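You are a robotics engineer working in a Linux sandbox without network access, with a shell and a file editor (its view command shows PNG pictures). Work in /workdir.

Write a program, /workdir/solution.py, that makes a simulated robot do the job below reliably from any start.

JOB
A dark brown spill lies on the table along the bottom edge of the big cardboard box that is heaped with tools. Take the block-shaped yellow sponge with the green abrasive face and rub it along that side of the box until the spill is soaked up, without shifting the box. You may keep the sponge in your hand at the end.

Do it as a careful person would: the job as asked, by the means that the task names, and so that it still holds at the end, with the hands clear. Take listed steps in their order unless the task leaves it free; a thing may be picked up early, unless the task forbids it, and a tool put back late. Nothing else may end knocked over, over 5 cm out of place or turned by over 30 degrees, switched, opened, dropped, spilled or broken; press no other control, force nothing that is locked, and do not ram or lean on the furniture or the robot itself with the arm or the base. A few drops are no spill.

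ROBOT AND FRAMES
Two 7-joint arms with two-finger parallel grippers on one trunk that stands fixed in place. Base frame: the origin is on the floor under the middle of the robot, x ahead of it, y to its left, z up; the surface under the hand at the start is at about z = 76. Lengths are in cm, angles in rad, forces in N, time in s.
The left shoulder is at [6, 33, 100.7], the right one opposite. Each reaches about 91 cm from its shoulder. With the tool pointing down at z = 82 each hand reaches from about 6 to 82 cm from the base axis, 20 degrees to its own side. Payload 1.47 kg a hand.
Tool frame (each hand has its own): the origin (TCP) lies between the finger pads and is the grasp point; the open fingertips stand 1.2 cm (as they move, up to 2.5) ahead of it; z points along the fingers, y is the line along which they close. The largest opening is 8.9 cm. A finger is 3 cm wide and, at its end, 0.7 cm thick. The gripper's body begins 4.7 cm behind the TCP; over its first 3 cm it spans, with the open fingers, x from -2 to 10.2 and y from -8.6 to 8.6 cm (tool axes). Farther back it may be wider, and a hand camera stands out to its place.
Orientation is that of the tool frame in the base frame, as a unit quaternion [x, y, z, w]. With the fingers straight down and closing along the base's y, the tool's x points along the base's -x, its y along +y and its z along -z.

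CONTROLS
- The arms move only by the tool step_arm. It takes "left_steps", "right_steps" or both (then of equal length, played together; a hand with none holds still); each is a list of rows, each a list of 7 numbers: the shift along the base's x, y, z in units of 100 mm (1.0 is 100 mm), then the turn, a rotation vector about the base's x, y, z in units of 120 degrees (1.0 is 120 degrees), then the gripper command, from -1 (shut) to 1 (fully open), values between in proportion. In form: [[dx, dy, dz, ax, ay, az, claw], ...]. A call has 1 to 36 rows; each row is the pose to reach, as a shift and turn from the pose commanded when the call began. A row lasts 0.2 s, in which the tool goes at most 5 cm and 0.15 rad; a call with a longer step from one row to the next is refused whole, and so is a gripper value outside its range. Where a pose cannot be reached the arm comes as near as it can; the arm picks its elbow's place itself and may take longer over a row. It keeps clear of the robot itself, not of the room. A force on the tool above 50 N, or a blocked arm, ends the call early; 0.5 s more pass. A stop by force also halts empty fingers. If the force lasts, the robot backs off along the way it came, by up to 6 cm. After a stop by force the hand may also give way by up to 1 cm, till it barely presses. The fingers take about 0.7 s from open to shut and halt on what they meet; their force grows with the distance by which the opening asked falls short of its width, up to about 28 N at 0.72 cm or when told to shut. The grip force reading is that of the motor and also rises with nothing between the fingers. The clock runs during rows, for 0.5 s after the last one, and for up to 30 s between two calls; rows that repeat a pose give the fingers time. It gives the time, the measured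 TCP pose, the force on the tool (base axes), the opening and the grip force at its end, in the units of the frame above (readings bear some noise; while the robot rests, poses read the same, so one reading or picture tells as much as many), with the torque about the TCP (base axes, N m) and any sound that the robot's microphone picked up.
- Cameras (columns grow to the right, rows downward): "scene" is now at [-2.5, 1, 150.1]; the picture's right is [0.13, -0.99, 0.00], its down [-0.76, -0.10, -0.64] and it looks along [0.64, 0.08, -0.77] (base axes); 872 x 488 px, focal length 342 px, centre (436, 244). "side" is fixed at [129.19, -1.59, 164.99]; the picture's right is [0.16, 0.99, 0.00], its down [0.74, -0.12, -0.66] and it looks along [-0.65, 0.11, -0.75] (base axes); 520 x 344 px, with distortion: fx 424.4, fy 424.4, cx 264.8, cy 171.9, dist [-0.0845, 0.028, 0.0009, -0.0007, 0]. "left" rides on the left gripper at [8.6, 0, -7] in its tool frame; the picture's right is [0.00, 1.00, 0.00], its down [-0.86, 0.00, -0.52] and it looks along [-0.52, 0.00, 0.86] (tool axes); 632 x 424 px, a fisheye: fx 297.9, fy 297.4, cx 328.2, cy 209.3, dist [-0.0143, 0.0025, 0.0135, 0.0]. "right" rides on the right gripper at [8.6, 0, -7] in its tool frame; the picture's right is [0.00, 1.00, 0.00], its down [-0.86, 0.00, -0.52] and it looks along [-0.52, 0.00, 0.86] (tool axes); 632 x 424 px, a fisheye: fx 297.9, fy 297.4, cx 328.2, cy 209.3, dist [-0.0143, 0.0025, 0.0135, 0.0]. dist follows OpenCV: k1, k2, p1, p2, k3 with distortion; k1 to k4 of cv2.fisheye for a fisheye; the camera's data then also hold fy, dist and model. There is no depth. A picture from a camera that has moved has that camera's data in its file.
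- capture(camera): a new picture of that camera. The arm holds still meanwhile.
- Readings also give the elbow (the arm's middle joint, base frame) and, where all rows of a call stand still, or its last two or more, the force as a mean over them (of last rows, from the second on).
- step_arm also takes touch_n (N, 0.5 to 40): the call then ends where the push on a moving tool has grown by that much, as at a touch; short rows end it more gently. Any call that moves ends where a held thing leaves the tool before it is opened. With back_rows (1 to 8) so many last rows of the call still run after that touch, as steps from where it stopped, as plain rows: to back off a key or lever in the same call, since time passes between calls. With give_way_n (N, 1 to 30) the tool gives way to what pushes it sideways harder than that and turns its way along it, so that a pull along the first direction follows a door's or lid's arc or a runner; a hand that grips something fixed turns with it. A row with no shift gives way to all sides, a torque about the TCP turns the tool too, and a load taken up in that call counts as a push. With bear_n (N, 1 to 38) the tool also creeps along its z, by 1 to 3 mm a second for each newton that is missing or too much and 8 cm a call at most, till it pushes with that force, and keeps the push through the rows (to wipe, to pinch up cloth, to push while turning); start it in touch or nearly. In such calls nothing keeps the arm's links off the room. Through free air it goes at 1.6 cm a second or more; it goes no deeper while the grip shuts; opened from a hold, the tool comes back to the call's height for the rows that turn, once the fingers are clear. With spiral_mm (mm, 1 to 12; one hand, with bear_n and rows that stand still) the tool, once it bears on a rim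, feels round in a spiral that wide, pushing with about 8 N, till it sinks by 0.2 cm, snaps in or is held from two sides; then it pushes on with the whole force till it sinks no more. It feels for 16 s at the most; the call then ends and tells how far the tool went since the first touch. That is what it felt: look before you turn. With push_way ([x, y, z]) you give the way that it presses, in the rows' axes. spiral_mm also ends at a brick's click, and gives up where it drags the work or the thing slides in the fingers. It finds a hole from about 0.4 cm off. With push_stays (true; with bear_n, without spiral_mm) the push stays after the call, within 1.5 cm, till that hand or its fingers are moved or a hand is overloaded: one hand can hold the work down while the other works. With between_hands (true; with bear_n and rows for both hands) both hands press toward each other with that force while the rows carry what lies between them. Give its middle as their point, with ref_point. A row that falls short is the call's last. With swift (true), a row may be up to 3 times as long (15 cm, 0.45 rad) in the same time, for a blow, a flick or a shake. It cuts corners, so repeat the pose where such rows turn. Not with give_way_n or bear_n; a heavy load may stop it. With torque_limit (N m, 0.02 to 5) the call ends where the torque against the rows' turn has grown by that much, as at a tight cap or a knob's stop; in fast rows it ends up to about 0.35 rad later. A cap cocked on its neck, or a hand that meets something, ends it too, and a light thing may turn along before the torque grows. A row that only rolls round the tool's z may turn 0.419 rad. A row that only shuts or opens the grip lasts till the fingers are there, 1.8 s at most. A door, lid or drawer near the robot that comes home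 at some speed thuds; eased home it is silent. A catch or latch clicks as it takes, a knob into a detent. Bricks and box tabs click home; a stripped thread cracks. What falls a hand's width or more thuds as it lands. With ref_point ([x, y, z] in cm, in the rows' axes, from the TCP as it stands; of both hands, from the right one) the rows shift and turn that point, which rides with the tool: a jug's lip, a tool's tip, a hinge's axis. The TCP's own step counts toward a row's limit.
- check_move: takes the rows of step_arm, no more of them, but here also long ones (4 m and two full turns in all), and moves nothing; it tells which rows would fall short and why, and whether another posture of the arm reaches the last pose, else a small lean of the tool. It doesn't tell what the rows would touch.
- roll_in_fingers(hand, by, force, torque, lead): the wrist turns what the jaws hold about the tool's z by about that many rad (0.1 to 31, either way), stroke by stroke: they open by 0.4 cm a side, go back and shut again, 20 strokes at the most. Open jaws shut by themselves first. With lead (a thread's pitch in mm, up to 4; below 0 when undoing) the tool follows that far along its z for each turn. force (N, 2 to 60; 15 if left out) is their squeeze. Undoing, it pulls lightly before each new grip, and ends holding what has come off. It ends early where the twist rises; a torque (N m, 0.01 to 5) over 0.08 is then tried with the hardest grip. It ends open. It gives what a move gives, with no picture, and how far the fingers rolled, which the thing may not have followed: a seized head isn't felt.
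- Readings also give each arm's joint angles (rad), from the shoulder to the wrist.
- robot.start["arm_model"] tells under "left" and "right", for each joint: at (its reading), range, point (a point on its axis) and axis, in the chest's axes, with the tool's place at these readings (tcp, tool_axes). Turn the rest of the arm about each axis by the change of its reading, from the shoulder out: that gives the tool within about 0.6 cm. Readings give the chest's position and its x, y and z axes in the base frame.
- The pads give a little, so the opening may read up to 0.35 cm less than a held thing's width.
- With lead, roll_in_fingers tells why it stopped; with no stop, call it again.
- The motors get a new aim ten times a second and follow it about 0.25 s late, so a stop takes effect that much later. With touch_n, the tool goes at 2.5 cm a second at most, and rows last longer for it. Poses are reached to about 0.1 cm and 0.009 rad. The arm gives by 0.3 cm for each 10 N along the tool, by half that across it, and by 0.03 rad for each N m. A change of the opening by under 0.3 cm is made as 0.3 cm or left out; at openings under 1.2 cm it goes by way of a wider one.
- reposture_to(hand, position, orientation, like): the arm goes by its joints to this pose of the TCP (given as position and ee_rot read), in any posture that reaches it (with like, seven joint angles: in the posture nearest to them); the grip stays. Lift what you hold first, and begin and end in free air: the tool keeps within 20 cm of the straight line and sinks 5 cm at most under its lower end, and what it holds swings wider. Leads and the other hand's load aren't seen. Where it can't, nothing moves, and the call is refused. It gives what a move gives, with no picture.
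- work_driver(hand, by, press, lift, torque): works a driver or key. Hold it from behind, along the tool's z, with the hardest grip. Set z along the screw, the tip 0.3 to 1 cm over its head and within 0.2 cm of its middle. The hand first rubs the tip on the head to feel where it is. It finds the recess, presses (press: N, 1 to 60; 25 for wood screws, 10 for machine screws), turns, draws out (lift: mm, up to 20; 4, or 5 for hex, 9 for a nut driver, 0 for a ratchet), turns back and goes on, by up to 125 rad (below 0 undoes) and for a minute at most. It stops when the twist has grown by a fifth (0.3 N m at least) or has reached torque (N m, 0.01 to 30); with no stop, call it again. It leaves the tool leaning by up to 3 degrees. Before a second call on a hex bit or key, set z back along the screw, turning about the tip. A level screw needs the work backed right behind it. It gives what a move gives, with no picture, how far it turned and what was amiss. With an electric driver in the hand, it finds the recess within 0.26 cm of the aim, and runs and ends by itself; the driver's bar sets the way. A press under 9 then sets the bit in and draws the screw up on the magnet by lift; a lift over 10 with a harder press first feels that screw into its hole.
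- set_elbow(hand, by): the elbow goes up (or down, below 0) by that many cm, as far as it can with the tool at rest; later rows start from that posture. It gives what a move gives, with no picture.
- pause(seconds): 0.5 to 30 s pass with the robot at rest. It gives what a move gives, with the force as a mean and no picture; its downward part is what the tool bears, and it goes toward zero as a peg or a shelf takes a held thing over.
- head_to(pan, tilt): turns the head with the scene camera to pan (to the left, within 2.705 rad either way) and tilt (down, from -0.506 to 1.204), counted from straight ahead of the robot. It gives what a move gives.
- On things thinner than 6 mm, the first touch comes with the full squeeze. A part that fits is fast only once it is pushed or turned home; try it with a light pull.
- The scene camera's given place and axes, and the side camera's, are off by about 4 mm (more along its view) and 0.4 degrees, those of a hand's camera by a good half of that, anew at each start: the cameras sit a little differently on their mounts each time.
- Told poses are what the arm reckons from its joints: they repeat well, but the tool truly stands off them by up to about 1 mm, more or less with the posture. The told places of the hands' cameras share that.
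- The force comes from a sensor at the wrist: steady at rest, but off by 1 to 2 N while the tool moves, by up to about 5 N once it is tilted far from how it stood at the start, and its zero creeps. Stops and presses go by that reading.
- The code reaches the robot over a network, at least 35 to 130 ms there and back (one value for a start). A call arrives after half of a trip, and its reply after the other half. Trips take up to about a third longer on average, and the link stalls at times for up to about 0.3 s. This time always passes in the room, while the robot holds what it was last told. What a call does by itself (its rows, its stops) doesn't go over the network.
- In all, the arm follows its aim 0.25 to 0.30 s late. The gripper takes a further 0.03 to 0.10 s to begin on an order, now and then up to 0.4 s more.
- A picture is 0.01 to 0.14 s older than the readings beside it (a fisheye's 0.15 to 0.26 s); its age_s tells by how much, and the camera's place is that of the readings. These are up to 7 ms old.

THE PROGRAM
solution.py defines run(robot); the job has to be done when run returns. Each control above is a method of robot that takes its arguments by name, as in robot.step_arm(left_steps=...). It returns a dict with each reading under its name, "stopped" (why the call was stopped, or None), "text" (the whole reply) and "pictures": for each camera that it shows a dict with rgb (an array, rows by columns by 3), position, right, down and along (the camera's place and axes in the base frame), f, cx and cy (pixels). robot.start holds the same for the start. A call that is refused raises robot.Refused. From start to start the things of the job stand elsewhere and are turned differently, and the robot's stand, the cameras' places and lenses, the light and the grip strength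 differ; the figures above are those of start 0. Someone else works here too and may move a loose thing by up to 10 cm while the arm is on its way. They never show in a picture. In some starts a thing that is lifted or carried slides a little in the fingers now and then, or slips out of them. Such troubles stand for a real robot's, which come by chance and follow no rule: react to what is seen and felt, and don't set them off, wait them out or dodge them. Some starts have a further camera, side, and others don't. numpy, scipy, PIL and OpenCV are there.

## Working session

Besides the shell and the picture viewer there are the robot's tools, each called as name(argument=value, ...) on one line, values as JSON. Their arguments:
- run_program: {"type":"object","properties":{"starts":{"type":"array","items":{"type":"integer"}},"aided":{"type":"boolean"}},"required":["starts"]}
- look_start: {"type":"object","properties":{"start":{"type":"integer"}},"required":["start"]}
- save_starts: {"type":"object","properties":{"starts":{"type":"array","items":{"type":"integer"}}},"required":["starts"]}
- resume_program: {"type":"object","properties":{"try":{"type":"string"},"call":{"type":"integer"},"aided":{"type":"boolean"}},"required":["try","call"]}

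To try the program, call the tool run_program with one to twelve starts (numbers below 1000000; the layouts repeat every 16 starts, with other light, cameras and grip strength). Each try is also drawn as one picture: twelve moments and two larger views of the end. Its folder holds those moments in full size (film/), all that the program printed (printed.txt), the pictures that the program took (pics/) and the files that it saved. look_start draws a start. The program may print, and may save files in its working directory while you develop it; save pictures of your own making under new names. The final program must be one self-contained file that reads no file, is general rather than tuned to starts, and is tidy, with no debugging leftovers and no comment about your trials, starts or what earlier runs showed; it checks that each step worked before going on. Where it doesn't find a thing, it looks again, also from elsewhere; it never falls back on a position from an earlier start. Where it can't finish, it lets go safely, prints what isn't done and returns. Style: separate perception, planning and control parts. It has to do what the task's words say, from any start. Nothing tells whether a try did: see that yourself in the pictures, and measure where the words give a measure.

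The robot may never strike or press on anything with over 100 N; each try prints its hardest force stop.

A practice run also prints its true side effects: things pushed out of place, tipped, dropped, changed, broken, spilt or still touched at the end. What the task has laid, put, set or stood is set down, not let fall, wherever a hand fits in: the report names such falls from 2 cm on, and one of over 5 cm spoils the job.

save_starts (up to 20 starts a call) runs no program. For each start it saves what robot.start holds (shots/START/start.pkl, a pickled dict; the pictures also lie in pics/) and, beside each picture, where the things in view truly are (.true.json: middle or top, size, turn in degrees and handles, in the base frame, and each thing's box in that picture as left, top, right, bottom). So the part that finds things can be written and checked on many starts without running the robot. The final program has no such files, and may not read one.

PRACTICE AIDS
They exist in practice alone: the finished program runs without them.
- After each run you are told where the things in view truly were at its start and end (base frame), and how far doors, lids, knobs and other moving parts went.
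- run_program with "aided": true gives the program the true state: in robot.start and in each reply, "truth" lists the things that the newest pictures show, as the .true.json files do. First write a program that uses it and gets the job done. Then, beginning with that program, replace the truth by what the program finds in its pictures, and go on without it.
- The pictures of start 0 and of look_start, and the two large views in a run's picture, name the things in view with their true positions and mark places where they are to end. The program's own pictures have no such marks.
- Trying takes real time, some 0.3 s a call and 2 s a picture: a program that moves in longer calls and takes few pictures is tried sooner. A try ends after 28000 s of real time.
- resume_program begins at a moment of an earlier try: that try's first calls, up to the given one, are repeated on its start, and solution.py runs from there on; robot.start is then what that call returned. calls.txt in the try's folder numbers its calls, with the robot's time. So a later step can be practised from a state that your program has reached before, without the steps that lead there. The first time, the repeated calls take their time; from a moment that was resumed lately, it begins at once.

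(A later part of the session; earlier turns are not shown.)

```bash
cd /workdir; ls; ls dev; cat dev/v1.py
```

```text
dev
pics
runs
shots
solution.py
start0
base.py
col.py
feat.py
geo.py
ls.py
m1.png
m2.png
m3.png
m4.png
mont.py
o.png
o1.py
offline.py
t.png
t2.png
tile.py
v1.py
"""Soak up the spill beside the cardboard box with the sponge.

The arm on the open side of the box pinches the sponge across its width with the tool leaning
forward. That lean stretches the reach, keeps the wrist away from the box and makes the hand
camera look straight down. The sponge is then rubbed to and fro along the box, lightly pressed,
until no brown is left and more rubbing changes nothing.

Lengths are in cm, angles in rad and forces in N, all in the base frame.
"""
from typing import NamedTuple

import cv2
import numpy as np
from scipy.optimize import least_squares
from scipy.spatial.transform import Rotation

TABLE_Z = 76.0
UP = np.array([0.0, 0.0, 1.0])


class Setback(Exception):
    """A step did not work out."""


def unit(heading):
    return np.stack([np.cos(heading), np.sin(heading)], axis=-1)


def bearing(vector):
    return float(np.arctan2(vector[1], vector[0]))


def wrap(angle, period=2 * np.pi):
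    return (angle + period / 2) % period - period / 2


def level(xy, z=0.0):
    return np.array([xy[0], xy[1], z])


def distance(a, b):
    return float(np.linalg.norm(np.subtract(a, b)))


# ---------------------------------------------------------------------------------------------
# Perception
# ---------------------------------------------------------------------------------------------

WORKSPACE_CENTRE = np.array([65.0, 0.0])
WORKSPACE_RADIUS = 55.0
FISHEYE_RIM = np.radians(63)
CORNER_RADIUS = 0.6
USUAL_THICKNESS = 3.0
COMPASS = unit(np.linspace(0, 2 * np.pi, 36, endpoint=False))


class Outline(NamedTuple):
    """A thing's convex silhouette on a level plane, cast from a camera's eye."""
    points: np.ndarray
    eye: np.ndarray


class Block(NamedTuple):
    """The sponge as it lies; heading is that of its length."""
    centre: np.ndarray
    heading: float
    length: float
    width: float
    height: float

    def extent(self, directions):
        """How far the rounded footprint reaches from its centre in these directions."""
        along = np.abs(directions @ unit(self.heading))
        across = np.abs(directions @ unit(self.heading + np.pi / 2))
        return ((self.length / 2 - CORNER_RADIUS) * along
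                + (self.width / 2 - CORNER_RADIUS) * across + CORNER_RADIUS)


class Wall(NamedTuple):
    """The bottom edge of the box's side; the normal points away from the box."""
    point: np.ndarray
    normal: np.ndarray

    def gap(self, points):
        return (points[..., :2] - self.point) @ self.normal


class Site(NamedTuple):
    """The outline of the spill and the side of the box that it lies along."""
    spill: np.ndarray
    wall: Wall

    @property
    def centre(self):
        return (self.spill.min(axis=0) + self.spill.max(axis=0)) / 2


class Colours:
    """Colour classes from ratios of the channels, which shade leaves much as they are."""

    def __init__(self, log_rgb):
        red_green = log_rgb[..., 0] - log_rgb[..., 1]
        green_blue = log_rgb[..., 1] - log_rgb[..., 2]
        self.light = log_rgb.mean(axis=-1)
        self.warmth = red_green + green_blue
        self.pinkness = red_green - green_blue
        self.green = (red_green < -0.17) & (green_blue > 0.1) & (self.light > 3.0)
        self.yellow = (green_blue > 0.5) & (red_green < 0.33) & (self.light > 3.4)
        self.brown = ((self.warmth > 0.85) & (red_green > 0.35) & (green_blue > 0.3)
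                      & (self.light < 4.25))
        self.table = (self.pinkness > 0.03) & (self.warmth < 0.75)


class View:
    """A white-balanced picture together with its camera model."""

    def __init__(self, picture):
        self.camera = picture
        self.eye = np.asarray(picture["position"], float)
        log_rgb = np.log(cv2.GaussianBlur(picture["rgb"].astype(np.float32), (0, 0), 0.8) + 4)
        self.log_rgb = log_rgb - self._cast(log_rgb)

    @staticmethod
    def _cast(log_rgb):
        """The colour cast, read off the brightest of the nearly grey pixels."""
        samples = log_rgb[::3, ::3].reshape(-1, 3)
        grey = samples[(np.ptp(samples, axis=1) < 0.27) & (samples.max(axis=1) < np.log(250))]
        if len(grey) == 0:
            return np.zeros(3, np.float32)
        light = grey.mean(axis=1, keepdims=True)
        return np.median((grey - light)[light[:, 0] >= np.percentile(light, 85)], axis=0)

    def pixels(self, points):
        """The columns and rows that show these points; negative where out of the lens's field."""
        camera = self.camera
        x, y, z = ((points - self.eye) @ np.asarray(camera[axis], float)
                   for axis in ("right", "down", "along"))
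        radius = np.maximum(np.hypot(x, y), 1e-9)
        angle = np.arctan2(radius, z)
        if camera.get("model") == "fisheye":
            bend = 1 + sum(k * angle ** (2 * i + 2) for i, k in enumerate(camera["dist"]))
            scale = angle * bend / radius
        else:
            scale = 1 / np.maximum(z, 1e-3)
        columns = camera["cx"] + camera["f"] * scale * x
        rows = camera["cy"] + camera.get("fy", camera["f"]) * scale * y
        return [np.where(angle < FISHEYE_RIM, at, -9).astype(np.float32) for at in (columns, rows)]

    def colours(self, grid, z=TABLE_Z):
        """The colours seen at a grid of places on a level plane; NaN outside the picture."""
        columns, rows = self.pixels(np.dstack([grid, np.full(grid.shape[:2], z)]))
        return Colours(cv2.remap(self.log_rgb, columns, rows, cv2.INTER_LINEAR,
                                 borderValue=(np.nan,) * 3))


class Patch:
    """A square of a level plane, redrawn from a view as if seen from straight above."""

    def __init__(self, view, centre, radius, z=TABLE_Z):
        self.cell = max(0.1, radius / 220)
        ticks = np.arange(-radius, radius, self.cell)
        self.xy = centre + np.dstack(np.meshgrid(ticks, ticks, indexing="ij"))
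        self.colours = view.colours(self.xy, z)

    def grown(self, mask, by):
        away = cv2.distanceTransform((~mask).astype(np.uint8), cv2.DIST_L2, 5)
        return away * self.cell <= by

    def area(self, mask):
        return np.count_nonzero(mask) * self.cell ** 2

    def regions(self, mask, bridge, least_area):
        """The mask's pieces, with gaps up to the bridge's width counted as joined."""
        _, labels = cv2.connectedComponents(self.grown(mask, bridge / 2).astype(np.uint8))
        areas = np.bincount(labels[mask], minlength=1) * self.cell ** 2
        return [mask & (labels == label) for label in np.flatnonzero(areas >= least_area)]

    def cleaned(self, mask):
        """The mask without specks and hairlines."""
        return cv2.morphologyEx(mask.astype(np.uint8), cv2.MORPH_OPEN, np.ones((3, 3))) > 0


def hull(points):
    return cv2.convexHull(points.astype(np.float32))[:, 0].astype(float)


def bounding_block(points, height):
    centre, (first, second), degrees = cv2.minAreaRect(points.astype(np.float32))
    heading = np.radians(degrees) + (np.pi / 2 if second > first else 0)
    return Block(np.array(centre), heading, max(first, second), min(first, second), height)


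def find_sponge(view, centre=WORKSPACE_CENTRE, radius=WORKSPACE_RADIUS, z=TABLE_Z):
    """The outline of the most sponge-like green and yellow blob, or None."""
    patch = Patch(view, centre, radius, z)
    colours = patch.colours
    best, best_score = None, 12.0
    for region in patch.regions(patch.cleaned(colours.green | colours.yellow), 0.4, 12.0):
        points = hull(patch.xy[region])
        box = bounding_block(points, 0.0)
        solid = patch.area(region) > 0.55 * box.length * box.width
        sized = 2.5 < box.width < 14 and 5 < box.length < 18
        on_table = colours.table[patch.grown(region, 2.5) & ~patch.grown(region, 1.0)].mean() > 0.25
        score = patch.area(region & colours.green) + 0.25 * patch.area(region & ~colours.green)
        if radius == WORKSPACE_RADIUS and patch.area(region & colours.green) < 2:
            continue
        if solid and sized and on_table and score > best_score:
            best, best_score = Outline(points, view.eye), score
    return best


def fit_block(outlines):
    """The block on the table that casts these outlines, and the misfit that is left.

    Two outlines from different places fix the height; one alone leaves it near the usual.
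    """
    extents = [(outline.points @ COMPASS.T).max(axis=0) for outline in outlines]

    def misfits(values):
        block = Block(values[:2], *values[2:])
        foot = COMPASS @ block.centre + block.extent(COMPASS)
        errors = [[0.1 * (block.height - USUAL_THICKNESS)]]
        for outline, extent in zip(outlines, extents):
            nadir, eye_height = COMPASS @ outline.eye[:2], outline.eye[2] - TABLE_Z
            top = nadir + (foot - nadir) * eye_height / max(eye_height - block.height, 1.0)
            errors.append(np.maximum(foot, top) - extent)
        return np.concatenate(errors)

    box = bounding_block(outlines[-1].points, USUAL_THICKNESS)
    fits = [least_squares(misfits, [*box.centre, box.heading + turn, *box[2:]])
            for turn in (0.0, np.pi / 3, -np.pi / 3)]
    fit = min(fits, key=lambda result: result.cost)
    heading, length, width, height = fit.x[2:]
    if width > length:
        heading, length, width = heading + np.pi / 2, width, length
    return Block(fit.x[:2], heading, length, width, height), float(np.sqrt(np.mean(fit.fun ** 2)))


def find_puddles(view, centre, radius):
    """The outlines of dark brown puddles on the table with their glare, largest first."""
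    patch = Patch(view, centre, radius)
    colours = patch.colours
    if not colours.table.any():
        return []
    brown = patch.cleaned(colours.brown)
    glare = (colours.light > np.median(colours.light[colours.table]) + 0.5) & ~colours.table
    found = []
    for region in patch.regions(brown, 3.0, 0.5):
        region = region | (glare & patch.grown(region, 1.5))
        around = patch.grown(region, 3.0) & ~patch.grown(region, 1.5) & np.isfinite(colours.light)
        if around.any() and colours.table[around].mean() > 0.6:
            found.append((patch.area(region), hull(patch.xy[region])))
    return [points for _, points in sorted(found, key=lambda item: -item[0])]


def find_wall(view, origin):
    """The straight edge where the pink table turns into cardboard around origin, or None."""
    cell, band = 0.1, 10
    rays = unit(np.radians(np.arange(0, 360, 2.0)))
    grid = origin + rays[:, None] * np.arange(1.0, 26.0, cell)[:, None]
    colours = view.colours(grid)

    def before_and_after(values):
        means = np.lib.stride_tricks.sliding_window_view(values, band, axis=1).mean(axis=-1)
        return means[:, :-band], means[:, band:]

    pink_before, pink_after = before_and_after(colours.pinkness)
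    warm_before, warm_after = before_and_after(colours.warmth)
    cardboard = ((warm_after > np.maximum(0.18, warm_before - 0.1)) & (warm_after < 0.85)
                 & (np.abs(pink_after + 0.03) < 0.2))
    step = np.where(cardboard & (pink_before > 0.05), pink_before - pink_after, 0.0)
    places = grid[np.arange(len(rays)), step.argmax(axis=1) + band][step.max(axis=1) > 0.1]
    if len(places) < 20:
        return None

    offsets = places @ rays[:90].T
    agree = np.abs(offsets[:, None] - offsets[None]) < 0.4
    anchor, normal = np.unravel_index(agree.sum(axis=0).argmax(), offsets.shape)
    on_edge = agree[:, anchor, normal]
    for _ in range(3):
        point = places[on_edge].mean(axis=0)
        along, normal = np.linalg.svd(places[on_edge] - point)[2]
        on_edge = np.abs((places - point) @ normal) < 0.35
        if on_edge.sum() < 20:
            return None
    wall = Wall(point, normal * np.sign((origin - point) @ normal))
    foot_in_sight = wall.gap(view.eye) > 3
    return wall if foot_in_sight and np.ptp(places[on_edge] @ along) > 12 else None


def find_site(view, centre=WORKSPACE_CENTRE, radius=WORKSPACE_RADIUS):
    """The puddle that has a cardboard wall beside it, or None."""
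    for puddle in find_puddles(view, centre, radius):
        if cv2.contourArea(puddle.astype(np.float32)) > 4:
            wall = find_wall(view, puddle.mean(axis=0))
            if wall is not None and wall.gap(puddle).min() > -1:
                return Site(puddle, wall)
    return None


def tint_map(view, site):
    """How brown the table looks on and around the spill's place; NaN where it is hidden."""
    patch = Patch(view, site.centre, 16.0)
    colours = patch.colours
    beyond = (patch.xy @ COMPASS.T - (site.spill @ COMPASS.T).max(axis=0)).max(axis=-1)
    hidden = patch.grown(patch.cleaned(colours.green | colours.yellow), 1.0)
    shown = (beyond < 2.5) & (site.wall.gap(patch.xy) > 1.0) & ~hidden
    return np.where(shown, colours.warmth, np.nan)


def tint_change(before, after):
    """The largest local change between two tint maps, beyond any change they share all over."""
    change = after - before
    shown = np.isfinite(change)
    if not shown.any():
        return np.inf
    change = np.where(shown, change - np.median(change[shown]), 0.0)
    return float(np.abs(cv2.GaussianBlur(change, (0, 0), 6)).max())


# ---------------------------------------------------------------------------------------------
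# Planning
# ---------------------------------------------------------------------------------------------

LEANS = np.radians([35, 42, 50])
FULL_OPENING = 8.9
TIP_AHEAD = 2.3
FINGER_HALF_WIDTH = 1.5
PINCH_AHEAD = 0.5
TIP_ABOVE_TABLE = 0.9
DEEPEST_PINCH = 4.0
REACH_SPARE = 2.0
EASY_SPARE = 18.0
WALL_GAP = 1.6
HEAP_GAP = 6.0
CARRY_LIFT = 4.5
LOOKOUT_GAP = 13.0
LANE_OVERLAP = 3.0
LANE_SPACING = 1.6

# Corners of the fingertips, the finger links, the camera and the wrist, in the tool frame.
HAND_SHAPE = np.array([(x, side * y, z) for side in (-1, 1) for x, y, z in (
    (1.5, 5.2, 2.0), (-1.5, 5.2, 2.0), (2, 8.6, -4.7), (-2, 8.6, -4.7), (2, 8.6, -7.7),
    (-2, 8.6, -7.7), (10.2, 1.8, -4.7), (10.2, 1.8, -9), (6, 6, -25), (-6, 6, -25))])


class Pose(NamedTuple):
    position: np.ndarray
    rotation: Rotation

    def shifted(self, by):
        return Pose(self.position + by, self.rotation)

    @property
    def heading(self):
        """The level direction of the camera's side of the hand."""
        return bearing(self.rotation.as_matrix()[:, 0])

    @property
    def lean(self):
        return float(np.arcsin(np.clip(self.rotation.as_matrix()[2, 0], -1, 1)))


def leaning(position, heading, lean):
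    """The pose whose fingers point down and, by lean, towards heading, with the camera on top."""
    return Pose(np.asarray(position, float), Rotation.from_euler("ZYX", [heading, -lean, np.pi]))


def tip_drop(lean):
    """How far the lowest corner of the fingertips lies under the TCP."""
    return TIP_AHEAD * np.cos(lean) + FINGER_HALF_WIDTH * np.sin(lean)
< truncated lines 396-523 >
...-----------------------

MOST_ROWS = 36
TOUCH_FORCE = 3.0
HOLD_FORCE = 1.5


class Arm:
    """One arm with its gripper and camera."""

    def __init__(self, robot, side):
        self.robot, self.side = robot, side
        self.readings = robot.start
        self.model = robot.start["arm_model"][side]
        self.reach = Reach(self.model, np.array(robot.start["chest position"]))
        self.claw = 1.0

    def read(self, name):
        return self.readings[f"{self.side}_{name}"]

    @property
    def pose(self):
        return Pose(np.array(self.read("position"), float), Rotation.from_quat(self.read("ee_rot")))

    @property
    def holds_something(self):
        return self.claw < 1 and self.read("opening") > 1 and self.read("grip_force") > HOLD_FORCE

    def look(self):
        return View(self.robot.capture(camera=self.side)["pictures"][self.side])

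    def _step(self, rows, **options):
        rows = [[*map(float, row), self.claw] for row in rows]
        self.readings = self.robot.step_arm(**{f"{self.side}_steps": rows}, **options)
        return self.readings["stopped"]

    def _play(self, path, **options):
        """Go through the poses; returns why the arm stopped early, or None."""
        for first in range(0, len(path), MOST_ROWS):
            now = self.pose
            rows = [[*(pose.position - now.position) / 10,
                     *(pose.rotation * now.rotation.inv()).as_rotvec() / np.radians(120)]
                    for pose in path[first:first + MOST_ROWS]]
            stopped = self._step(rows, **options)
            if stopped:
                return stopped
        return None

    def _check_arrival(self, goal, stopped):
        if stopped:
            raise Setback(f"a move was cut short: {stopped}")
        now = self.pose
        if (distance(now.position, goal.position) > 1.2
                or (goal.rotation * now.rotation.inv()).magnitude() > 0.08):
            raise Setback("the hand did not get to its pose")

    def move(self, goal, wall=None, step=3.0):
        """Go straight through free air, swerving only as far as the box demands."""
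        path = [kept_clear(pose, wall) for pose in straight_path(self.pose, goal, step)]
        self._check_arrival(path[-1], self._play(path))

    def lower(self, z):
        """Go down to z or to a light touch; returns whether it touched."""
        now = self.pose
        goal = Pose(level(now.position, z), now.rotation)
        return bool(self._play(straight_path(now, goal, 0.5), touch_n=TOUCH_FORCE))

    def slide(self, goals, force, step):
        """Go through the goals' places while pressing down with force."""
        path = [self.pose]
        for goal in goals:
            path += straight_path(
                path[-1], Pose(level(goal.position, path[0].position[2]), goal.rotation), step)
        stopped = self._play(path[1:], bear_n=force, push_way=[0, 0, -1])
        now = self.pose
        self._check_arrival(Pose(level(path[-1].position, now.position[2]), now.rotation), stopped)

    def set_opening(self, width):
        self.claw = float(np.clip(2 * width / FULL_OPENING - 1, -1, 1))
        self._step([[0] * 6] * 4)

    def draw_back(self):
        """Pull the hand straight back from the table's things, then up before its shoulder."""
        now = self.pose
        rest = self.reach.shoulder * [1, 0.9, 1] + [26, 0, 9]
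        self.move(now.shifted([min(0.0, rest[0] - now.position[0]), 0, 0]))
        self.move(Pose(rest, now.rotation))

    def turn_camera_forward(self):
        """Roll the hand round the way that brings its last joint towards mid-range."""
        now = self.pose
        joint = self.read("joint angles")[6]
        joint_axis_z = np.sign(self.model["axis"][6][2])
        way = -np.sign(joint * joint_axis_z)
        turn = way * (-way * now.heading % (2 * np.pi)) if abs(joint) > 1 else -now.heading
        for part in (0.5, 1.0):
            self.move(leaning(now.position + part * np.array([14, 0, -6]),
                              now.heading + part * turn, part * LEANS[0]))


class Head:
    def __init__(self, robot):
        self.robot = robot
        self.eye = np.asarray(robot.start["pictures"]["scene"]["position"], float)

    def look_at(self, xy):
        ray = level(xy, TABLE_Z) - self.eye
        self.robot.head_to(pan=bearing(ray), tilt=float(np.arctan2(-ray[2], np.hypot(*ray[:2]))))
        return View(self.robot.capture(camera="scene")["pictures"]["scene"])


# ---------------------------------------------------------------------------------------------
# The job
# ---------------------------------------------------------------------------------------------

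ATTEMPTS = 8
MOST_ROUNDS = 6
SQUEEZE = 0.75
RUB_FORCE = 6.0
DRAG_FORCE = 4.0
STEADY_TINT = 0.05


class Job:
    def __init__(self, robot):
        self.robot = robot
        self.head = Head(robot)
        self.arms = {side: Arm(robot, side) for side in ("left", "right")}
        self.arm = None
        self.site = None
        self.sponge = None
        self.grasp = None
        self.surveyed = False
        self.soaked_up = False

    @property
    def wall(self):
        return self.site.wall if self.site else None

    def get_ready(self):
        """Clear the view, find the spill and bring out the arm on the open side of the box."""
        for arm in self.arms.values():
            arm.draw_back()
        for view in self.distant_views():
            self.site = self.site or find_site(view)
            outline = None if self.sponge else find_sponge(view)
            if outline:
                self.sponge = fit_block([outline])[0]
            if self.site:
                break
        else:
            raise Setback("no spill was found beside a cardboard box")
        self.arm = self.arms["left" if self.wall.normal[1] > 0 else "right"]
        self.arm.turn_camera_forward()

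    def distant_views(self):
        for aside in (0, 30, -30):
            yield self.head.look_at(WORKSPACE_CENTRE + [0, aside])
        for arm in self.arms.values():
            yield View(self.robot.start["pictures"][arm.side])
            yield arm.look()

    def survey(self):
        """Measure the spill and the box's edge from near by."""
        pose = plan_survey(self.site, self.arm.reach)
        for aside in (0, -6, 6):
            self.arm.move(pose.shifted(aside * level(unit(pose.heading + np.pi / 2))), self.wall)
            site = find_site(self.arm.look(), self.site.centre, 20.0)
            if site:
                self.site, self.surveyed = site, True
                return
        raise Setback("the spill could not be made out from near by")

    def search_sponge(self):
        """Look over the table from several places until the sponge shows."""
        reach = self.arm.reach
        for ahead, inward in ((42, 8), (50, 24), (46, -10), (60, 10)):
            place = reach.shoulder + [ahead, -inward * np.sign(reach.shoulder[1]), 2]
            self.arm.move(leaning(place, reach.bearing_to(place[:2]), LEANS[0]), self.wall)
            outline = find_sponge(self.arm.look()) or find_sponge(self.head.look_at(WORKSPACE_CENTRE))
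            if outline:
                return fit_block([outline])[0]
        raise Setback("the sponge is nowhere to be seen")

    def measure_sponge(self):
        """Close in on the sponge until two pictures agree on where and how it lies."""
        for _ in range(6):
            guess = self.sponge or self.search_sponge()
            aim = (plan_grasp(guess, self.arm.reach, self.wall) or plan_drag(guess, self.arm.reach))
            outlines = []
            for viewpoint in plan_viewpoints(aim, self.arm.reach, self.wall):
                self.arm.move(viewpoint, self.wall)
                outline = find_sponge(self.arm.look(), guess.centre, 22.0)
                self.sponge = fit_block([outline])[0] if outline else None
                if not outline or distance(self.sponge.centre, guess.centre) > 4:
                    break
                outlines.append(outline)
            else:
                block, misfit = fit_block(outlines)
                DBG("block", block, misfit)
                if misfit < 0.25 and 1.5 < block.height < 10 and 2 < block.width < FULL_OPENING - 1:
                    self.sponge = block
                    return
        raise Setback("the sponge could not be measured")

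    def drag_sponge(self):
        """Pull a sponge that can't be pinched where it lies towards the open table by the spill."""
        arm = self.arm
        pose = kept_clear(plan_drag(self.sponge, arm.reach), self.wall)
        way = self.site.centre + (LOOKOUT_GAP + 5) * self.wall.normal - self.sponge.centre
        way *= min(1.0, 16 / np.linalg.norm(way))
        arm.set_opening(0)
        arm.move(pose.shifted(2 * UP))
        if not arm.lower(pose.position[2] - 1.5):
            raise Setback("the fingertips did not meet the sponge")
        arm.slide([pose.shifted(level(way))], DRAG_FORCE, 1.0)
        arm.move(arm.pose.shifted(6 * UP), self.wall)
        arm.set_opening(FULL_OPENING)
        self.sponge = self.sponge._replace(centre=self.sponge.centre + way)

    def take_sponge(self):
        arm = self.arm
        for _ in range(3):
            self.measure_sponge()
            self.grasp = plan_grasp(self.sponge, arm.reach, self.wall)
            if self.grasp:
                break
            self.drag_sponge()
        else:
            raise Setback("the sponge can't be got at")
        arm.move(self.grasp.shifted(6 * UP), self.wall)
        arm.move(self.grasp.shifted(3.5 * UP))
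        if arm.lower(self.grasp.position[2]) and arm.pose.position[2] > self.grasp.position[2] + 0.4:
            raise Setback("a finger met something on the way down")
        self.check_seat(arm.look())
        arm.set_opening(SQUEEZE * self.sponge.width)
        arm.move(arm.pose.shifted(2.5 * UP), self.wall, step=1.0)
        self.check_grip()

    def check_grip(self):
        if not self.arm.holds_something:
            raise Setback("the sponge is not in the fingers")

    def check_seat(self, view):
        """Make sure that the picture shows the sponge squarely between the fingers."""
        pose = self.arm.pose
        centre = pose.position[:2] + PINCH_AHEAD * unit(pose.heading)
        top = pose.position[2] - self.grasp.position[2] + TABLE_Z + self.sponge.height
        outline = find_sponge(view, centre, 14.0, top)
        if outline is None:
            raise Setback("the sponge is not between the fingers")
        seen = bounding_block(outline.points, self.sponge.height)
        DBG("seat", np.round(seen.centre - centre, 2), round(wrap(seen.heading - pose.heading, np.pi), 3), round(seen.length, 2), round(seen.width, 2))
        if (distance(seen.centre, centre) > 1.2 or abs(seen.length / self.sponge.length - 1) > 0.2
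                or abs(wrap(seen.heading - pose.heading, np.pi)) > 0.2):
            raise Setback("the sponge sits askew in the fingers")

    def inspect(self):
        """Look at the spill's place from beside it; returns the puddles there and its tint map."""
        arm = self.arm
        arm.move(plan_rubbing(self.site, self.sponge, self.grasp, arm.reach).lookout, self.wall, 2.0)
        self.check_grip()
        view = arm.look()
        self.check_seat(view)
        puddles = [puddle for puddle in find_puddles(view, self.site.centre, 16.0)
                   if self.wall.gap(puddle).min() > 0]
        wall = find_wall(view, self.site.centre)
        DBG("wall", wall, len(puddles))
        if wall and abs(wall.gap(self.site.centre) - self.wall.gap(self.site.centre)) > 1:
            self.site = self.site._replace(wall=wall)
        return puddles, tint_map(view, self.site)

    def rub(self):
        """Rub to and fro along each lane."""
        arm = self.arm
        strokes = plan_rubbing(self.site, self.sponge, self.grasp, arm.reach).strokes
        arm.move(strokes[0][0].shifted(2.5 * UP), self.wall, 2.0)
        if not arm.lower(self.grasp.position[2] - 0.7):
            raise Setback("the sponge did not meet the table")
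        for near, far in strokes:
            self.check_grip()
            arm.slide([near, far, near], RUB_FORCE, 1.2)
            DBG("rub", arm.read("position"), arm.read("force"), arm.read("grip_force"), arm.read("joint angles"))
            if arm.pose.position[2] - tip_drop(self.grasp.lean) < TABLE_Z + 0.15:
                raise Setback("the sponge has ridden up between the fingers")
        arm.move(arm.pose.shifted(2.5 * UP + level(self.wall.normal)), self.wall, 1.0)

    def soak_up(self):
        """Rub until nothing brown is left and a further round no longer changes the table."""
        puddles, tint = self.inspect()
        for _ in range(MOST_ROUNDS):
            self.site = self.site._replace(spill=hull(np.vstack([self.site.spill, *puddles])))
            self.rub()
            before, (puddles, tint) = tint, self.inspect()
            DBG("tint", tint_change(before, tint))
            if not puddles and tint_change(before, tint) < STEADY_TINT:
                self.soaked_up = True
                return
        raise Setback("rubbing does not take up all of the spill")

    def let_go(self):
        """Set down whatever the hand holds, open it and lift it clear."""
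        arm = self.arm
        if arm.holds_something:
            if arm.read("force")[2] < TOUCH_FORCE:
                arm.lower(TABLE_Z + tip_drop(arm.pose.lean) + 0.2)
            self.sponge = self.sponge._replace(centre=arm.pose.position[:2])
        elif self.grasp:
            self.sponge = self.sponge and self.sponge._replace(centre=arm.pose.position[:2])
        self.grasp = None
        arm.set_opening(FULL_OPENING)
        now = arm.pose
        arm.move(now.shifted(max(0.0, TABLE_Z + 14 - now.position[2]) * UP), self.wall, 1.5)

    def carry_out(self):
        self.get_ready()
        for _ in range(ATTEMPTS):
            try:
                if not self.surveyed:
                    self.survey()
                    DBG("site", self.site.centre, self.wall, self.wall.gap(self.site.spill).min(), self.wall.gap(self.site.spill).max())
                self.take_sponge()
                DBG("grasp", self.grasp.position, self.grasp.heading, self.grasp.lean, self.arm.read("joint angles"))
                self.soak_up()
                return
            except (Setback, self.robot.Refused) as setback:
                print(f"Setback: {setback}.")
                self.let_go()
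        raise Setback("too many setbacks")


def run(robot):
    job = Job(robot)
    try:
        job.carry_out()
        print("Done: the spill is soaked up; the sponge stays in the hand, clear of the box.")
    except (Setback, robot.Refused) as setback:
        print(f"Not done: the spill is not known to be soaked up ({setback}).")


def DBG(*a):
    np.set_printoptions(precision=2, suppress=True, legacy="1.25")
    with open("dbg.txt", "a") as f:
        print(*a, file=f)
```

```bash
cd /workdir; diff dev/v1.py solution.py; ls runs
```

```text
830,837d829
< def run(robot):
<     job = Job(robot)
<     try:
<         job.carry_out()
<         print("Done: the spill is soaked up; the sponge stays in the hand, clear of the box.")
<     except (Setback, robot.Refused) as setback:
<         print(f"Not done: the spill is not known to be soaked up ({setback}).")
< 
839c831,832
< def DBG(*a):
---
> LIKE=[-0.9, 0.5, 1.2, 2.0, -0.4, 0.5, 0.0]
> def run(robot):
841,842c834,859
<     with open("dbg.txt", "a") as f:
<         print(*a, file=f)
---
>     f=open('dbg.txt','w')
>     L=Arm(robot,'left'); A=Arm(robot,'right'); L.draw_back(); A.draw_back()
>     wall=Wall(np.array([62,25.3]),np.array([0,-1.]))
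>     site=Site(np.array([[57,17.3],[67,17.3],[62,14],[62,20.6]]),wall)
>     def J(tag): print(' ',tag,np.array(A.read('joint angles')),np.array(A.read('elbow')).round(),file=f)
>     def home():
>         p=leaning([54,-24,102],0.3,LEANS[0])
>         A.readings=robot.reposture_to(hand='right',position=p.position.tolist(),orientation=p.rotation.as_quat().tolist(),like=LIKE); J('home')
>     up=4*UP
>     for c,h in [((53.5,-26.2),16),((48,-33),0),((48,-33),80),((48,-33),-80),((50,-10),-55),((50,-5),20),((62,-30),-70),((62,-30),90),((70,-10),100),((70,-10),-50),((84,-2),20),((84,-23),-30),((60,10),110),((60,10),-20)]:
>         b=Block(np.array(c,float),np.radians(h),9,6,3.2); g=plan_grasp(b,A.reach,wall)
>         print(c,h,None if g is None else (round(np.degrees(g.heading)),round(np.degrees(g.lean)),round(A.reach.spare(g),1)),file=f)
>         if g is None: continue
>         try:
>             home()
>             A.move(plan_survey(site,A.reach),wall); J('survey')
>             for v in plan_viewpoints(g,A.reach,wall): A.move(v,wall)
>             A.move(g.shifted(up)); J('grasp')
>             r=plan_rubbing(site,b,g,A.reach); A.move(r.lookout.shifted(UP),wall,2.0); J('look')
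>             A.move(r.strokes[1][0].shifted(2*UP),None,2.0); A.move(r.strokes[1][1].shifted(2*UP),None,2.0); J('far')
>             A.move(r.lookout.shifted(UP),wall,2.0)
>         except Exception as e:
>             J('FAIL '+str(e)[:150])
>         try: A.move(leaning([54,-15,100],A.pose.heading,LEANS[0]),wall)
>         except Exception as e: J('FAIL2')
>     f.close()
002_start0
003_start0
006_start0
006_start36
006_start6
007_start1
007_start12
007_start2
007_start3
007_start37
007_start5
007_start7
007_start9
008_start5
```

```bash
cd /workdir; sed -n 390,528p dev/v1.py
```

```text
        across = distance(to_wrist, along * tool_z)
        return self.span - np.hypot(along, across - self.wrist_offset)

    def bearing_to(self, xy):
        return bearing(xy - self.shoulder[:2])


def intrusion(pose, wall):
    """How far the hand comes too near the box, whose heap may hang over the rim."""
    corners = pose.position + pose.rotation.apply(HAND_SHAPE)
    needed = np.interp(corners[:, 2] - TABLE_Z, [17.0, 22.0], [WALL_GAP, HEAP_GAP])
    return float((needed - wall.gap(corners)).max())


def kept_clear(pose, wall):
    if wall is None:
        return pose
    return pose.shifted(level(wall.normal) * max(0.0, intrusion(pose, wall)))


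def straight_path(start, goal, step, turn=0.11):
    """Evenly spaced poses after start, up to goal."""
    shift = goal.position - start.position
    swing = (goal.rotation * start.rotation.inv()).as_rotvec()
    count = int(np.ceil(max(np.linalg.norm(shift) / step, np.linalg.norm(swing) / turn, 1)))
    return [Pose(start.position + part * shift, Rotation.from_rotvec(part * swing) * start.rotation)
            for part in np.arange(1, count + 1) / count]


def plan_grasp(block, reach, wall):
    """The most upright pose that pinches the block across its width, or None."""
    depth = min(block.height - TIP_ABOVE_TABLE, DEEPEST_PINCH)
    outward = reach.bearing_to(block.centre)
    nearer_way = outward + wrap(block.heading - outward, np.pi)
    other_way = nearer_way - np.copysign(np.pi, nearer_way - outward)
    for lean in LEANS:
        for heading in (nearer_way, other_way):
            pose = leaning(level(block.centre - PINCH_AHEAD * unit(heading),
                                 TABLE_Z + block.height - depth + tip_drop(lean)), heading, lean)
            spare = min(reach.spare(pose), reach.spare(pose.shifted(CARRY_LIFT * UP)))
            if (abs(heading - outward) < np.radians(110) and spare > REACH_SPARE
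                    and intrusion(pose, wall) < WALL_GAP / 2):
                return pose
    return None


def plan_drag(block, reach):
    """The pose that puts the shut fingertips on the block's top, to pull it nearer."""
    heading, lean = reach.bearing_to(block.centre), LEANS[-1]
    return leaning(level(block.centre - 1.5 * unit(heading),
                         TABLE_Z + block.height + tip_drop(lean)), heading, lean)


def plan_viewpoints(pose, reach, wall):
    """Two poses on the way in to pose whose pictures show the sponge with some parallax."""
    ahead, left = (level(unit(pose.heading + turn)) for turn in (0, np.pi / 2))
    choices = [pose.shifted(13 * UP - back * ahead + aside * left)
               for back, aside in ((10, 0), (3, 10), (3, -10))]
    oblique = min(choices, key=lambda choice: (abs(reach.spare(choice) - EASY_SPARE)
                                               + 3 * max(0.0, intrusion(choice, wall))))
    return [oblique, pose.shifted(8 * UP - 2 * ahead)]


def plan_survey(site, reach):
    """A pose from which the hand camera sees the whole spill and the box's bottom edge."""
    outward = reach.bearing_to(site.centre)
    heading = outward + wrap(bearing(-site.wall.normal) - outward) / 2
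    return leaning(level(site.centre + 12 * site.wall.normal - 3 * unit(heading), TABLE_Z + 19),
                   heading, LEANS[0])


class Rubbing(NamedTuple):
    """Strokes as pairs of end poses, and a pose beside them from which to look at the spill."""
    strokes: list
    lookout: Pose


def plan_rubbing(site, block, grasp, reach):
    """Lanes along the box that cover the spill, with the sponge as square to it as reach allows."""
    wall = site.wall
    along = unit(bearing(wall.normal) + np.pi / 2)
    along = along * np.sign(along @ (site.centre - reach.shoulder[:2]))
    gaps, stations = wall.gap(site.spill), (site.spill - wall.point) @ along
    facing = bearing(-wall.normal)
    easier = np.sign(wrap(reach.bearing_to(site.centre) - facing))

    def pose_at(station, gap, heading):
        centre = wall.point + station * along + gap * wall.normal
        return leaning(level(centre - PINCH_AHEAD * unit(heading), grasp.position[2]),
                       heading, grasp.lean)

    for heading in facing + easier * np.radians([25, 35, 45, 55]):
        half = block._replace(heading=heading).extent(wall.normal)
        inner = max(gaps.min() - LANE_OVERLAP, WALL_GAP) + half
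        inner += max(0.0, intrusion(pose_at(0.0, inner, heading), wall))
        outer = max(gaps.max() + LANE_OVERLAP - half, inner)
        lanes = np.linspace(inner, outer, int(np.ceil((outer - inner) / LANE_SPACING)) + 1)
        strokes = [[pose_at(station, gap, heading)
                    for station in (stations.min() - 1, stations.max() + 1)]
                   for gap in (lanes.mean(), *lanes)]
        if min(reach.spare(pose) for stroke in strokes for pose in stroke) > REACH_SPARE:
            lookout = pose_at((site.centre - wall.point) @ along,
                              wall.gap(site.centre) + LOOKOUT_GAP, heading)
            return Rubbing(strokes, lookout.shifted(CARRY_LIFT * UP))
    raise Setback("the spill is out of reach")


# ---------------------------------------------------------------------------------------------
# Control
# ---------------------------------------------------------------------------------------------

MOST_ROWS = 36
TOUCH_FORCE = 3.0
HOLD_FORCE = 1.5


class Arm:
    """One arm with its gripper and camera."""

    def __init__(self, robot, side):
        self.robot, self.side = robot, side
        self.readings = robot.start
        self.model = robot.start["arm_model"][side]
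        self.reach = Reach(self.model, np.array(robot.start["chest position"]))
        self.claw = 1.0

    def read(self, name):
        return self.readings[f"{self.side}_{name}"]

    @property
    def pose(self):
        return Pose(np.array(self.read("position"), float), Rotation.from_quat(self.read("ee_rot")))

    @property
    def holds_something(self):
        return self.claw < 1 and self.read("opening") > 1 and self.read("grip_force") > HOLD_FORCE

    def look(self):
        return View(self.robot.capture(camera=self.side)["pictures"][self.side])
```

```bash
cd /workdir; cat runs/008_start5/dbg.txt; cat dev/geo.py; cat dev/offline.py; cat dev/tile.py
```

```text
(53.5, -26.2) 16 (16, 35, 37.2)
  home [-0.19 -0.34  0.36  2.45  0.44  0.44 -0.46] [  1. -30. 130.]
  survey [ 0.1   0.38  0.46  1.84  0.43  0.5  -1.  ] [ 21. -29. 126.]
  grasp [ 0.07  0.14  0.22  2.37  2.08 -0.04 -2.09] [ 15. -31. 129.]
  look [ 0.33  0.56  0.25  1.81  0.67  0.34 -1.2 ] [ 24. -25. 123.]
  far [ 0.6   1.05  0.09  1.09  0.44  0.5  -0.84] [ 29. -17. 111.]
(48, -33) 0 (0, 35, 43.1)
  home [-0.17 -0.34  0.34  2.45  0.43  0.43 -0.46] [  1. -30. 130.]
  survey [ 0.12  0.38  0.44  1.84  0.42  0.5  -0.99] [ 21. -29. 126.]
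  grasp [ 1.08 -0.08 -0.99  2.88  0.35 -0.33 -0.29] [ 10. -34. 130.]
  look [ 0.63  1.01 -0.53  1.04 -2.03 -0.94  1.83] [ 30. -19. 112.]
  FAIL the hand did not get to its pose [ 0.78  1.36 -0.69  0.42 -2.04 -0.98  2.37] [ 29. -15. 103.]
(48, -33) 80 (80, 35, 30.4)
  home [-0.18 -0.34  0.35  2.46  0.43  0.43 -0.45] [  1. -30. 130.]
  survey [ 0.12  0.38  0.44  1.84  0.43  0.51 -1.  ] [ 21. -29. 126.]
  grasp [-0.53  0.13  0.27  2.37  0.78  0.89 -2.24] [ 14. -36. 129.]
  look [ 0.24  0.58  0.35  1.83  0.57  0.31 -1.15] [ 25. -26. 123.]
  far [ 0.57  1.05  0.14  1.09  0.36  0.5  -0.8 ] [ 29. -17. 111.]
(48, -33) -80 (-80, 35, 30.4)
  home [-0.19 -0.34  0.36  2.45  0.45  0.43 -0.47] [  1. -30. 130.]
  survey [ 0.1   0.38  0.46  1.84  0.41  0.49 -0.98] [ 21. -29. 126.]
  grasp [ 0.71  0.13 -0.45  2.38 -0.76  0.87  2.23] [ 14. -29. 129.]
  look [-0.32  0.88  0.95  1.81 -0.7   0.35 -0.26] [ 30. -37. 117.]
  far [ 0.2   1.24  0.81  1.06 -0.66  0.55 -0.3 ] [ 34. -24. 107.]
(50, -10) -55 (-55, 35, 22.5)
  home [-0.18 -0.34  0.35  2.46  0.45  0.43 -0.46] [  1. -30. 130.]
  survey [ 0.11  0.38  0.45  1.84  0.42  0.49 -0.99] [ 21. -29. 126.]
  grasp [ 1.02  0.35 -0.32  2.08 -0.66  0.91  2.12] [ 15. -21. 127.]
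  look [-0.31  0.85  0.93  1.82 -0.65  0.33 -0.28] [ 30. -36. 118.]
  far [ 0.21  1.22  0.77  1.07 -0.59  0.53 -0.33] [ 33. -23. 107.]
(50, -5) 20 (20, 35, 32.9)
  home [-0.18 -0.34  0.35  2.46  0.44  0.43 -0.47] [  1. -30. 130.]
  survey [ 0.1   0.38  0.46  1.84  0.42  0.5  -0.99] [ 21. -29. 126.]
  grasp [ 0.58  0.21 -0.13  2.33 -1.57  0.03  1.67] [ 16. -27. 128.]
  look [-0.37  0.93  1.02  1.8  -0.81  0.39 -0.19] [ 31. -38. 116.]
  far [ 0.17  1.26  0.88  1.06 -0.75  0.58 -0.26] [ 34. -24. 106.]
(62, -30) -70 (-70, 35, 18.8)
  home [-0.19 -0.34  0.36  2.45  0.44  0.43 -0.46] [  1. -30. 130.]
  survey [ 0.1   0.38  0.46  1.84  0.42  0.5  -0.99] [ 21. -29. 126.]
  grasp [ 0.76  0.52 -0.56  1.95 -0.51  0.76  1.86] [ 21. -22. 124.]
  look [-0.3   0.84  0.92  1.82 -0.65  0.33 -0.29] [ 30. -36. 118.]
  far [ 0.22  1.22  0.76  1.06 -0.58  0.55 -0.34] [ 33. -23. 107.]
(62, -30) 90 (90, 35, 15.2)
  home [-0.19 -0.34  0.36  2.46  0.45  0.43 -0.47] [  1. -30. 130.]
  survey [ 0.1   0.39  0.46  1.84  0.41  0.5  -0.98] [ 21. -29. 126.]
  grasp [-0.42  0.56  0.31  1.77  0.53  1.   -2.06] [ 25. -40. 123.]
  look [ 0.26  0.58  0.33  1.83  0.58  0.31 -1.15] [ 25. -26. 123.]
  far [ 0.57  1.06  0.14  1.08  0.36  0.5  -0.8 ] [ 29. -17. 111.]
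(70, -10) 100 (100, 35, 5.4)
  home [-0.18 -0.34  0.35  2.46  0.44  0.43 -0.46] [  1. -30. 130.]
  survey [ 0.11  0.38  0.45  1.84  0.43  0.5  -0.99] [ 21. -29. 126.]
  grasp [-0.11  0.93  0.44  1.22  0.3   1.06 -1.73] [ 32. -34. 114.]
  look [ 0.19  0.59  0.4   1.83  0.5   0.3  -1.11] [ 26. -27. 122.]
  far [ 0.54  1.06  0.19  1.1   0.31  0.49 -0.79] [ 30. -18. 111.]
(70, -10) -50 (-50, 35, 8.0)
  home [-0.17 -0.34  0.34  2.46  0.44  0.43 -0.46] [  1. -30. 130.]
  survey [ 0.11  0.38  0.45  1.84  0.43  0.5  -0.99] [ 21. -29. 126.]
  grasp [ 0.84  0.85 -0.48  1.4  -0.32  0.87  1.6 ] [ 24. -16. 117.]
  look [-0.27  0.81  0.88  1.84 -0.53  0.29 -0.36] [ 30. -35. 118.]
  far [ 0.25  1.19  0.7   1.07 -0.49  0.52 -0.38] [ 33. -23. 108.]
(84, -2) 20 (20, 42, 3.1)
  home [-0.18 -0.34  0.35  2.46  0.45  0.43 -0.46] [  1. -30. 130.]
  survey [ 0.09  0.38  0.46  1.85  0.43  0.49 -0.99] [ 21. -29. 126.]
  grasp [ 0.48  1.1  -0.15  1.06  0.21  0.26 -0.07] [ 32. -21. 109.]
  look [-0.19  0.74  0.8   1.92  0.06  0.1  -0.89] [ 29. -34. 120.]
  far [ 0.35  1.08  0.47  1.21  0.09  0.3  -0.76] [ 31. -21. 110.]
(84, -23) -30 (-30, 35, 4.1)
  home [-0.18 -0.34  0.36  2.46  0.45  0.43 -0.46] [  1. -30. 130.]
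  survey [ 0.1   0.38  0.46  1.84  0.42  0.5  -0.98] [ 21. -29. 126.]
  grasp [ 0.52  1.05 -0.53  1.13  0.01  0.59  0.85] [ 31. -22. 111.]
  look [-0.15  0.72  0.75  1.85 -0.2   0.25 -0.6 ] [ 29. -33. 120.]
  far [ 0.34  1.13  0.53  1.09 -0.22  0.49 -0.51] [ 32. -21. 109.]
(60, 10) 110 (110, 35, 6.6)
  home [-0.18 -0.34  0.35  2.46  0.45  0.42 -0.46] [  1. -30. 130.]
  survey [ 0.1   0.38  0.45  1.84  0.41  0.51 -0.98] [ 21. -29. 126.]
  grasp [ 0.15  0.92  0.53  1.29  0.23  0.93 -1.57] [ 31. -26. 115.]
  look [ 0.17  0.59  0.42  1.84  0.47  0.29 -1.08] [ 26. -27. 122.]
  far [ 0.52  1.06  0.21  1.1   0.28  0.48 -0.78] [ 30. -18. 111.]
(60, 10) -20 (-20, 42, 10.3)
  home [-0.18 -0.34  0.36  2.46  0.44  0.42 -0.46] [  1. -30. 130.]
  survey [ 0.1   0.38  0.45  1.84  0.42  0.5  -0.99] [ 21. -29. 126.]
  grasp [ 1.29  0.84 -0.61  1.54 -0.41  0.65  1.57] [ 16. -10. 117.]
  look [-0.42  0.97  1.02  1.86 -0.91  0.22 -0.16] [ 31. -40. 115.]
  far [ 0.1   1.29  0.92  1.16 -0.82  0.41 -0.25] [ 35. -26. 106.]
import numpy as np, cv2, pickle, json, glob
def project(p, P):
    d=np.asarray(P,float)-np.asarray(p['position'],float)
    x=d@np.asarray(p['right'],float); y=d@np.asarray(p['down'],float); z=d@np.asarray(p['along'],float)
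    m=p.get('model'); k=p.get('dist')
    if m=='fisheye':
        r=np.hypot(x,y); t=np.arctan2(r,z); t2=t*t
        td=t*(1+t2*(k[0]+t2*(k[1]+t2*(k[2]+t2*k[3]))))
        s=td/np.maximum(r,1e-9); a=x*s;b=y*s
    else:
        a=x/z;b=y/z
        if k is not None:
            r2=a*a+b*b; g=1+r2*(k[0]+r2*(k[1]+r2*k[4]))
            a,b=a*g+2*k[2]*a*b+k[3]*(r2+2*a*a), b*g+k[2]*(r2+2*b*b)+2*k[3]*a*b
    return np.stack([p['cx']+p['f']*a,p['cy']+p.get('fy',p['f'])*b],-1)
def ortho(p,x0,x1,y0,y1,z,res):
    xs=np.arange(x1,x0,-res); ys=np.arange(y1,y0,-res)
    X,Y=np.meshgrid(xs,ys,indexing='ij')
    uv=project(p,np.stack([X,Y,np.full_like(X,z)],-1)).astype(np.float32)
    return cv2.remap(p['rgb'],uv[...,0],uv[...,1],cv2.INTER_LINEAR)
def truth(i):
    T={}
    for f in glob.glob(f'/workdir/shots/{i}/pics/*.true.json'):
        for t in json.load(open(f))['things']: T[t['name']]=t
    return T
def start(i): return pickle.load(open(f'/workdir/shots/{i}/start.pkl','rb'))
import sys,os,time; sys.path[:0]=['dev','.']
from geo import start,truth
import numpy as np, solution as S
np.set_printoptions(precision=2,suppress=True)
def tsponge(T):
    c=np.array(T['sponge']['corners'])[:,:2]; e=max([c[1]-c[0],c[2]-c[1]],key=np.linalg.norm)
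    return np.array(T['sponge']['centre'][:2]),np.arctan2(e[1],e[0])
ids=sorted(int(x) for x in os.listdir('shots')); R={}
t=time.time()
for i in ids:
    s=start(i);T=truth(i);b=T['banana box']['centre'];x0=b[0]-25.2; y0=b[1]-19.6; c,h=tsponge(T)
    for cam in ('scene','left','right'):
        v=S.View(s['pictures'][cam])
        o=S.find_sponge(v)
        if o is None: R.setdefault((cam,'nosponge'),[]).append(i)
        else:
            B,m=S.fit_block([o]); e=S.distance(B.centre,c)
            if e>3: R.setdefault((cam,'badsponge'),[]).append((i,round(e,1)))
            else: R.setdefault((cam,'sp'),[]).append([e,np.degrees(S.wrap(B.heading-h,np.pi)),B.length,B.width,B.height,m])
        site=S.find_site(v)
        if site is None: R.setdefault((cam,'nosite'),[]).append(i)
        else:
            e=site.centre-[x0+12,y0-8]; g=site.wall.gap(np.array([x0+12,y0])); a=np.degrees(S.bearing(site.wall.normal))+90
            if np.linalg.norm(e)>4 or abs(g)>3 or abs(a)>6: R.setdefault((cam,'badsite'),[]).append((i,e,round(g,1),round(a)))
            else: R.setdefault((cam,'site'),[]).append([*e,g,a,*np.ptp(site.spill,axis=0)])
for k,v in sorted(R.items()):
    if k[1] in('sp','site'): v=np.array(v); print(k,len(v),v.min(0),np.median(v,0),v.max(0))
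    else: print(k,v)
print((time.time()-t)/len(ids)/3)
import sys,cv2,numpy as np,os
out=sys.argv[1]; n=int(sys.argv[2]); sc=float(sys.argv[3]); fs=sys.argv[4:]
ims=[]
for f in fs:
    im=cv2.imread(f); im=cv2.resize(im,None,fx=sc,fy=sc,interpolation=cv2.INTER_AREA if sc<1 else cv2.INTER_CUBIC)
    p=f.split('/'); cv2.putText(im,(p[-3][-9:]+' ' if len(p)>2 else '')+p[-1][:-4],(3,14),0,0.45,(0,255,255),1); ims.append(im)
H=max(i.shape[0] for i in ims); W=max(i.shape[1] for i in ims)
M=np.zeros(((len(ims)+n-1)//n*H,n*W,3),np.uint8)
for k,im in enumerate(ims): M[k//n*H:k//n*H+im.shape[0],k%n*W:k%n*W+im.shape[1]]=im
cv2.imwrite(out,M)
```

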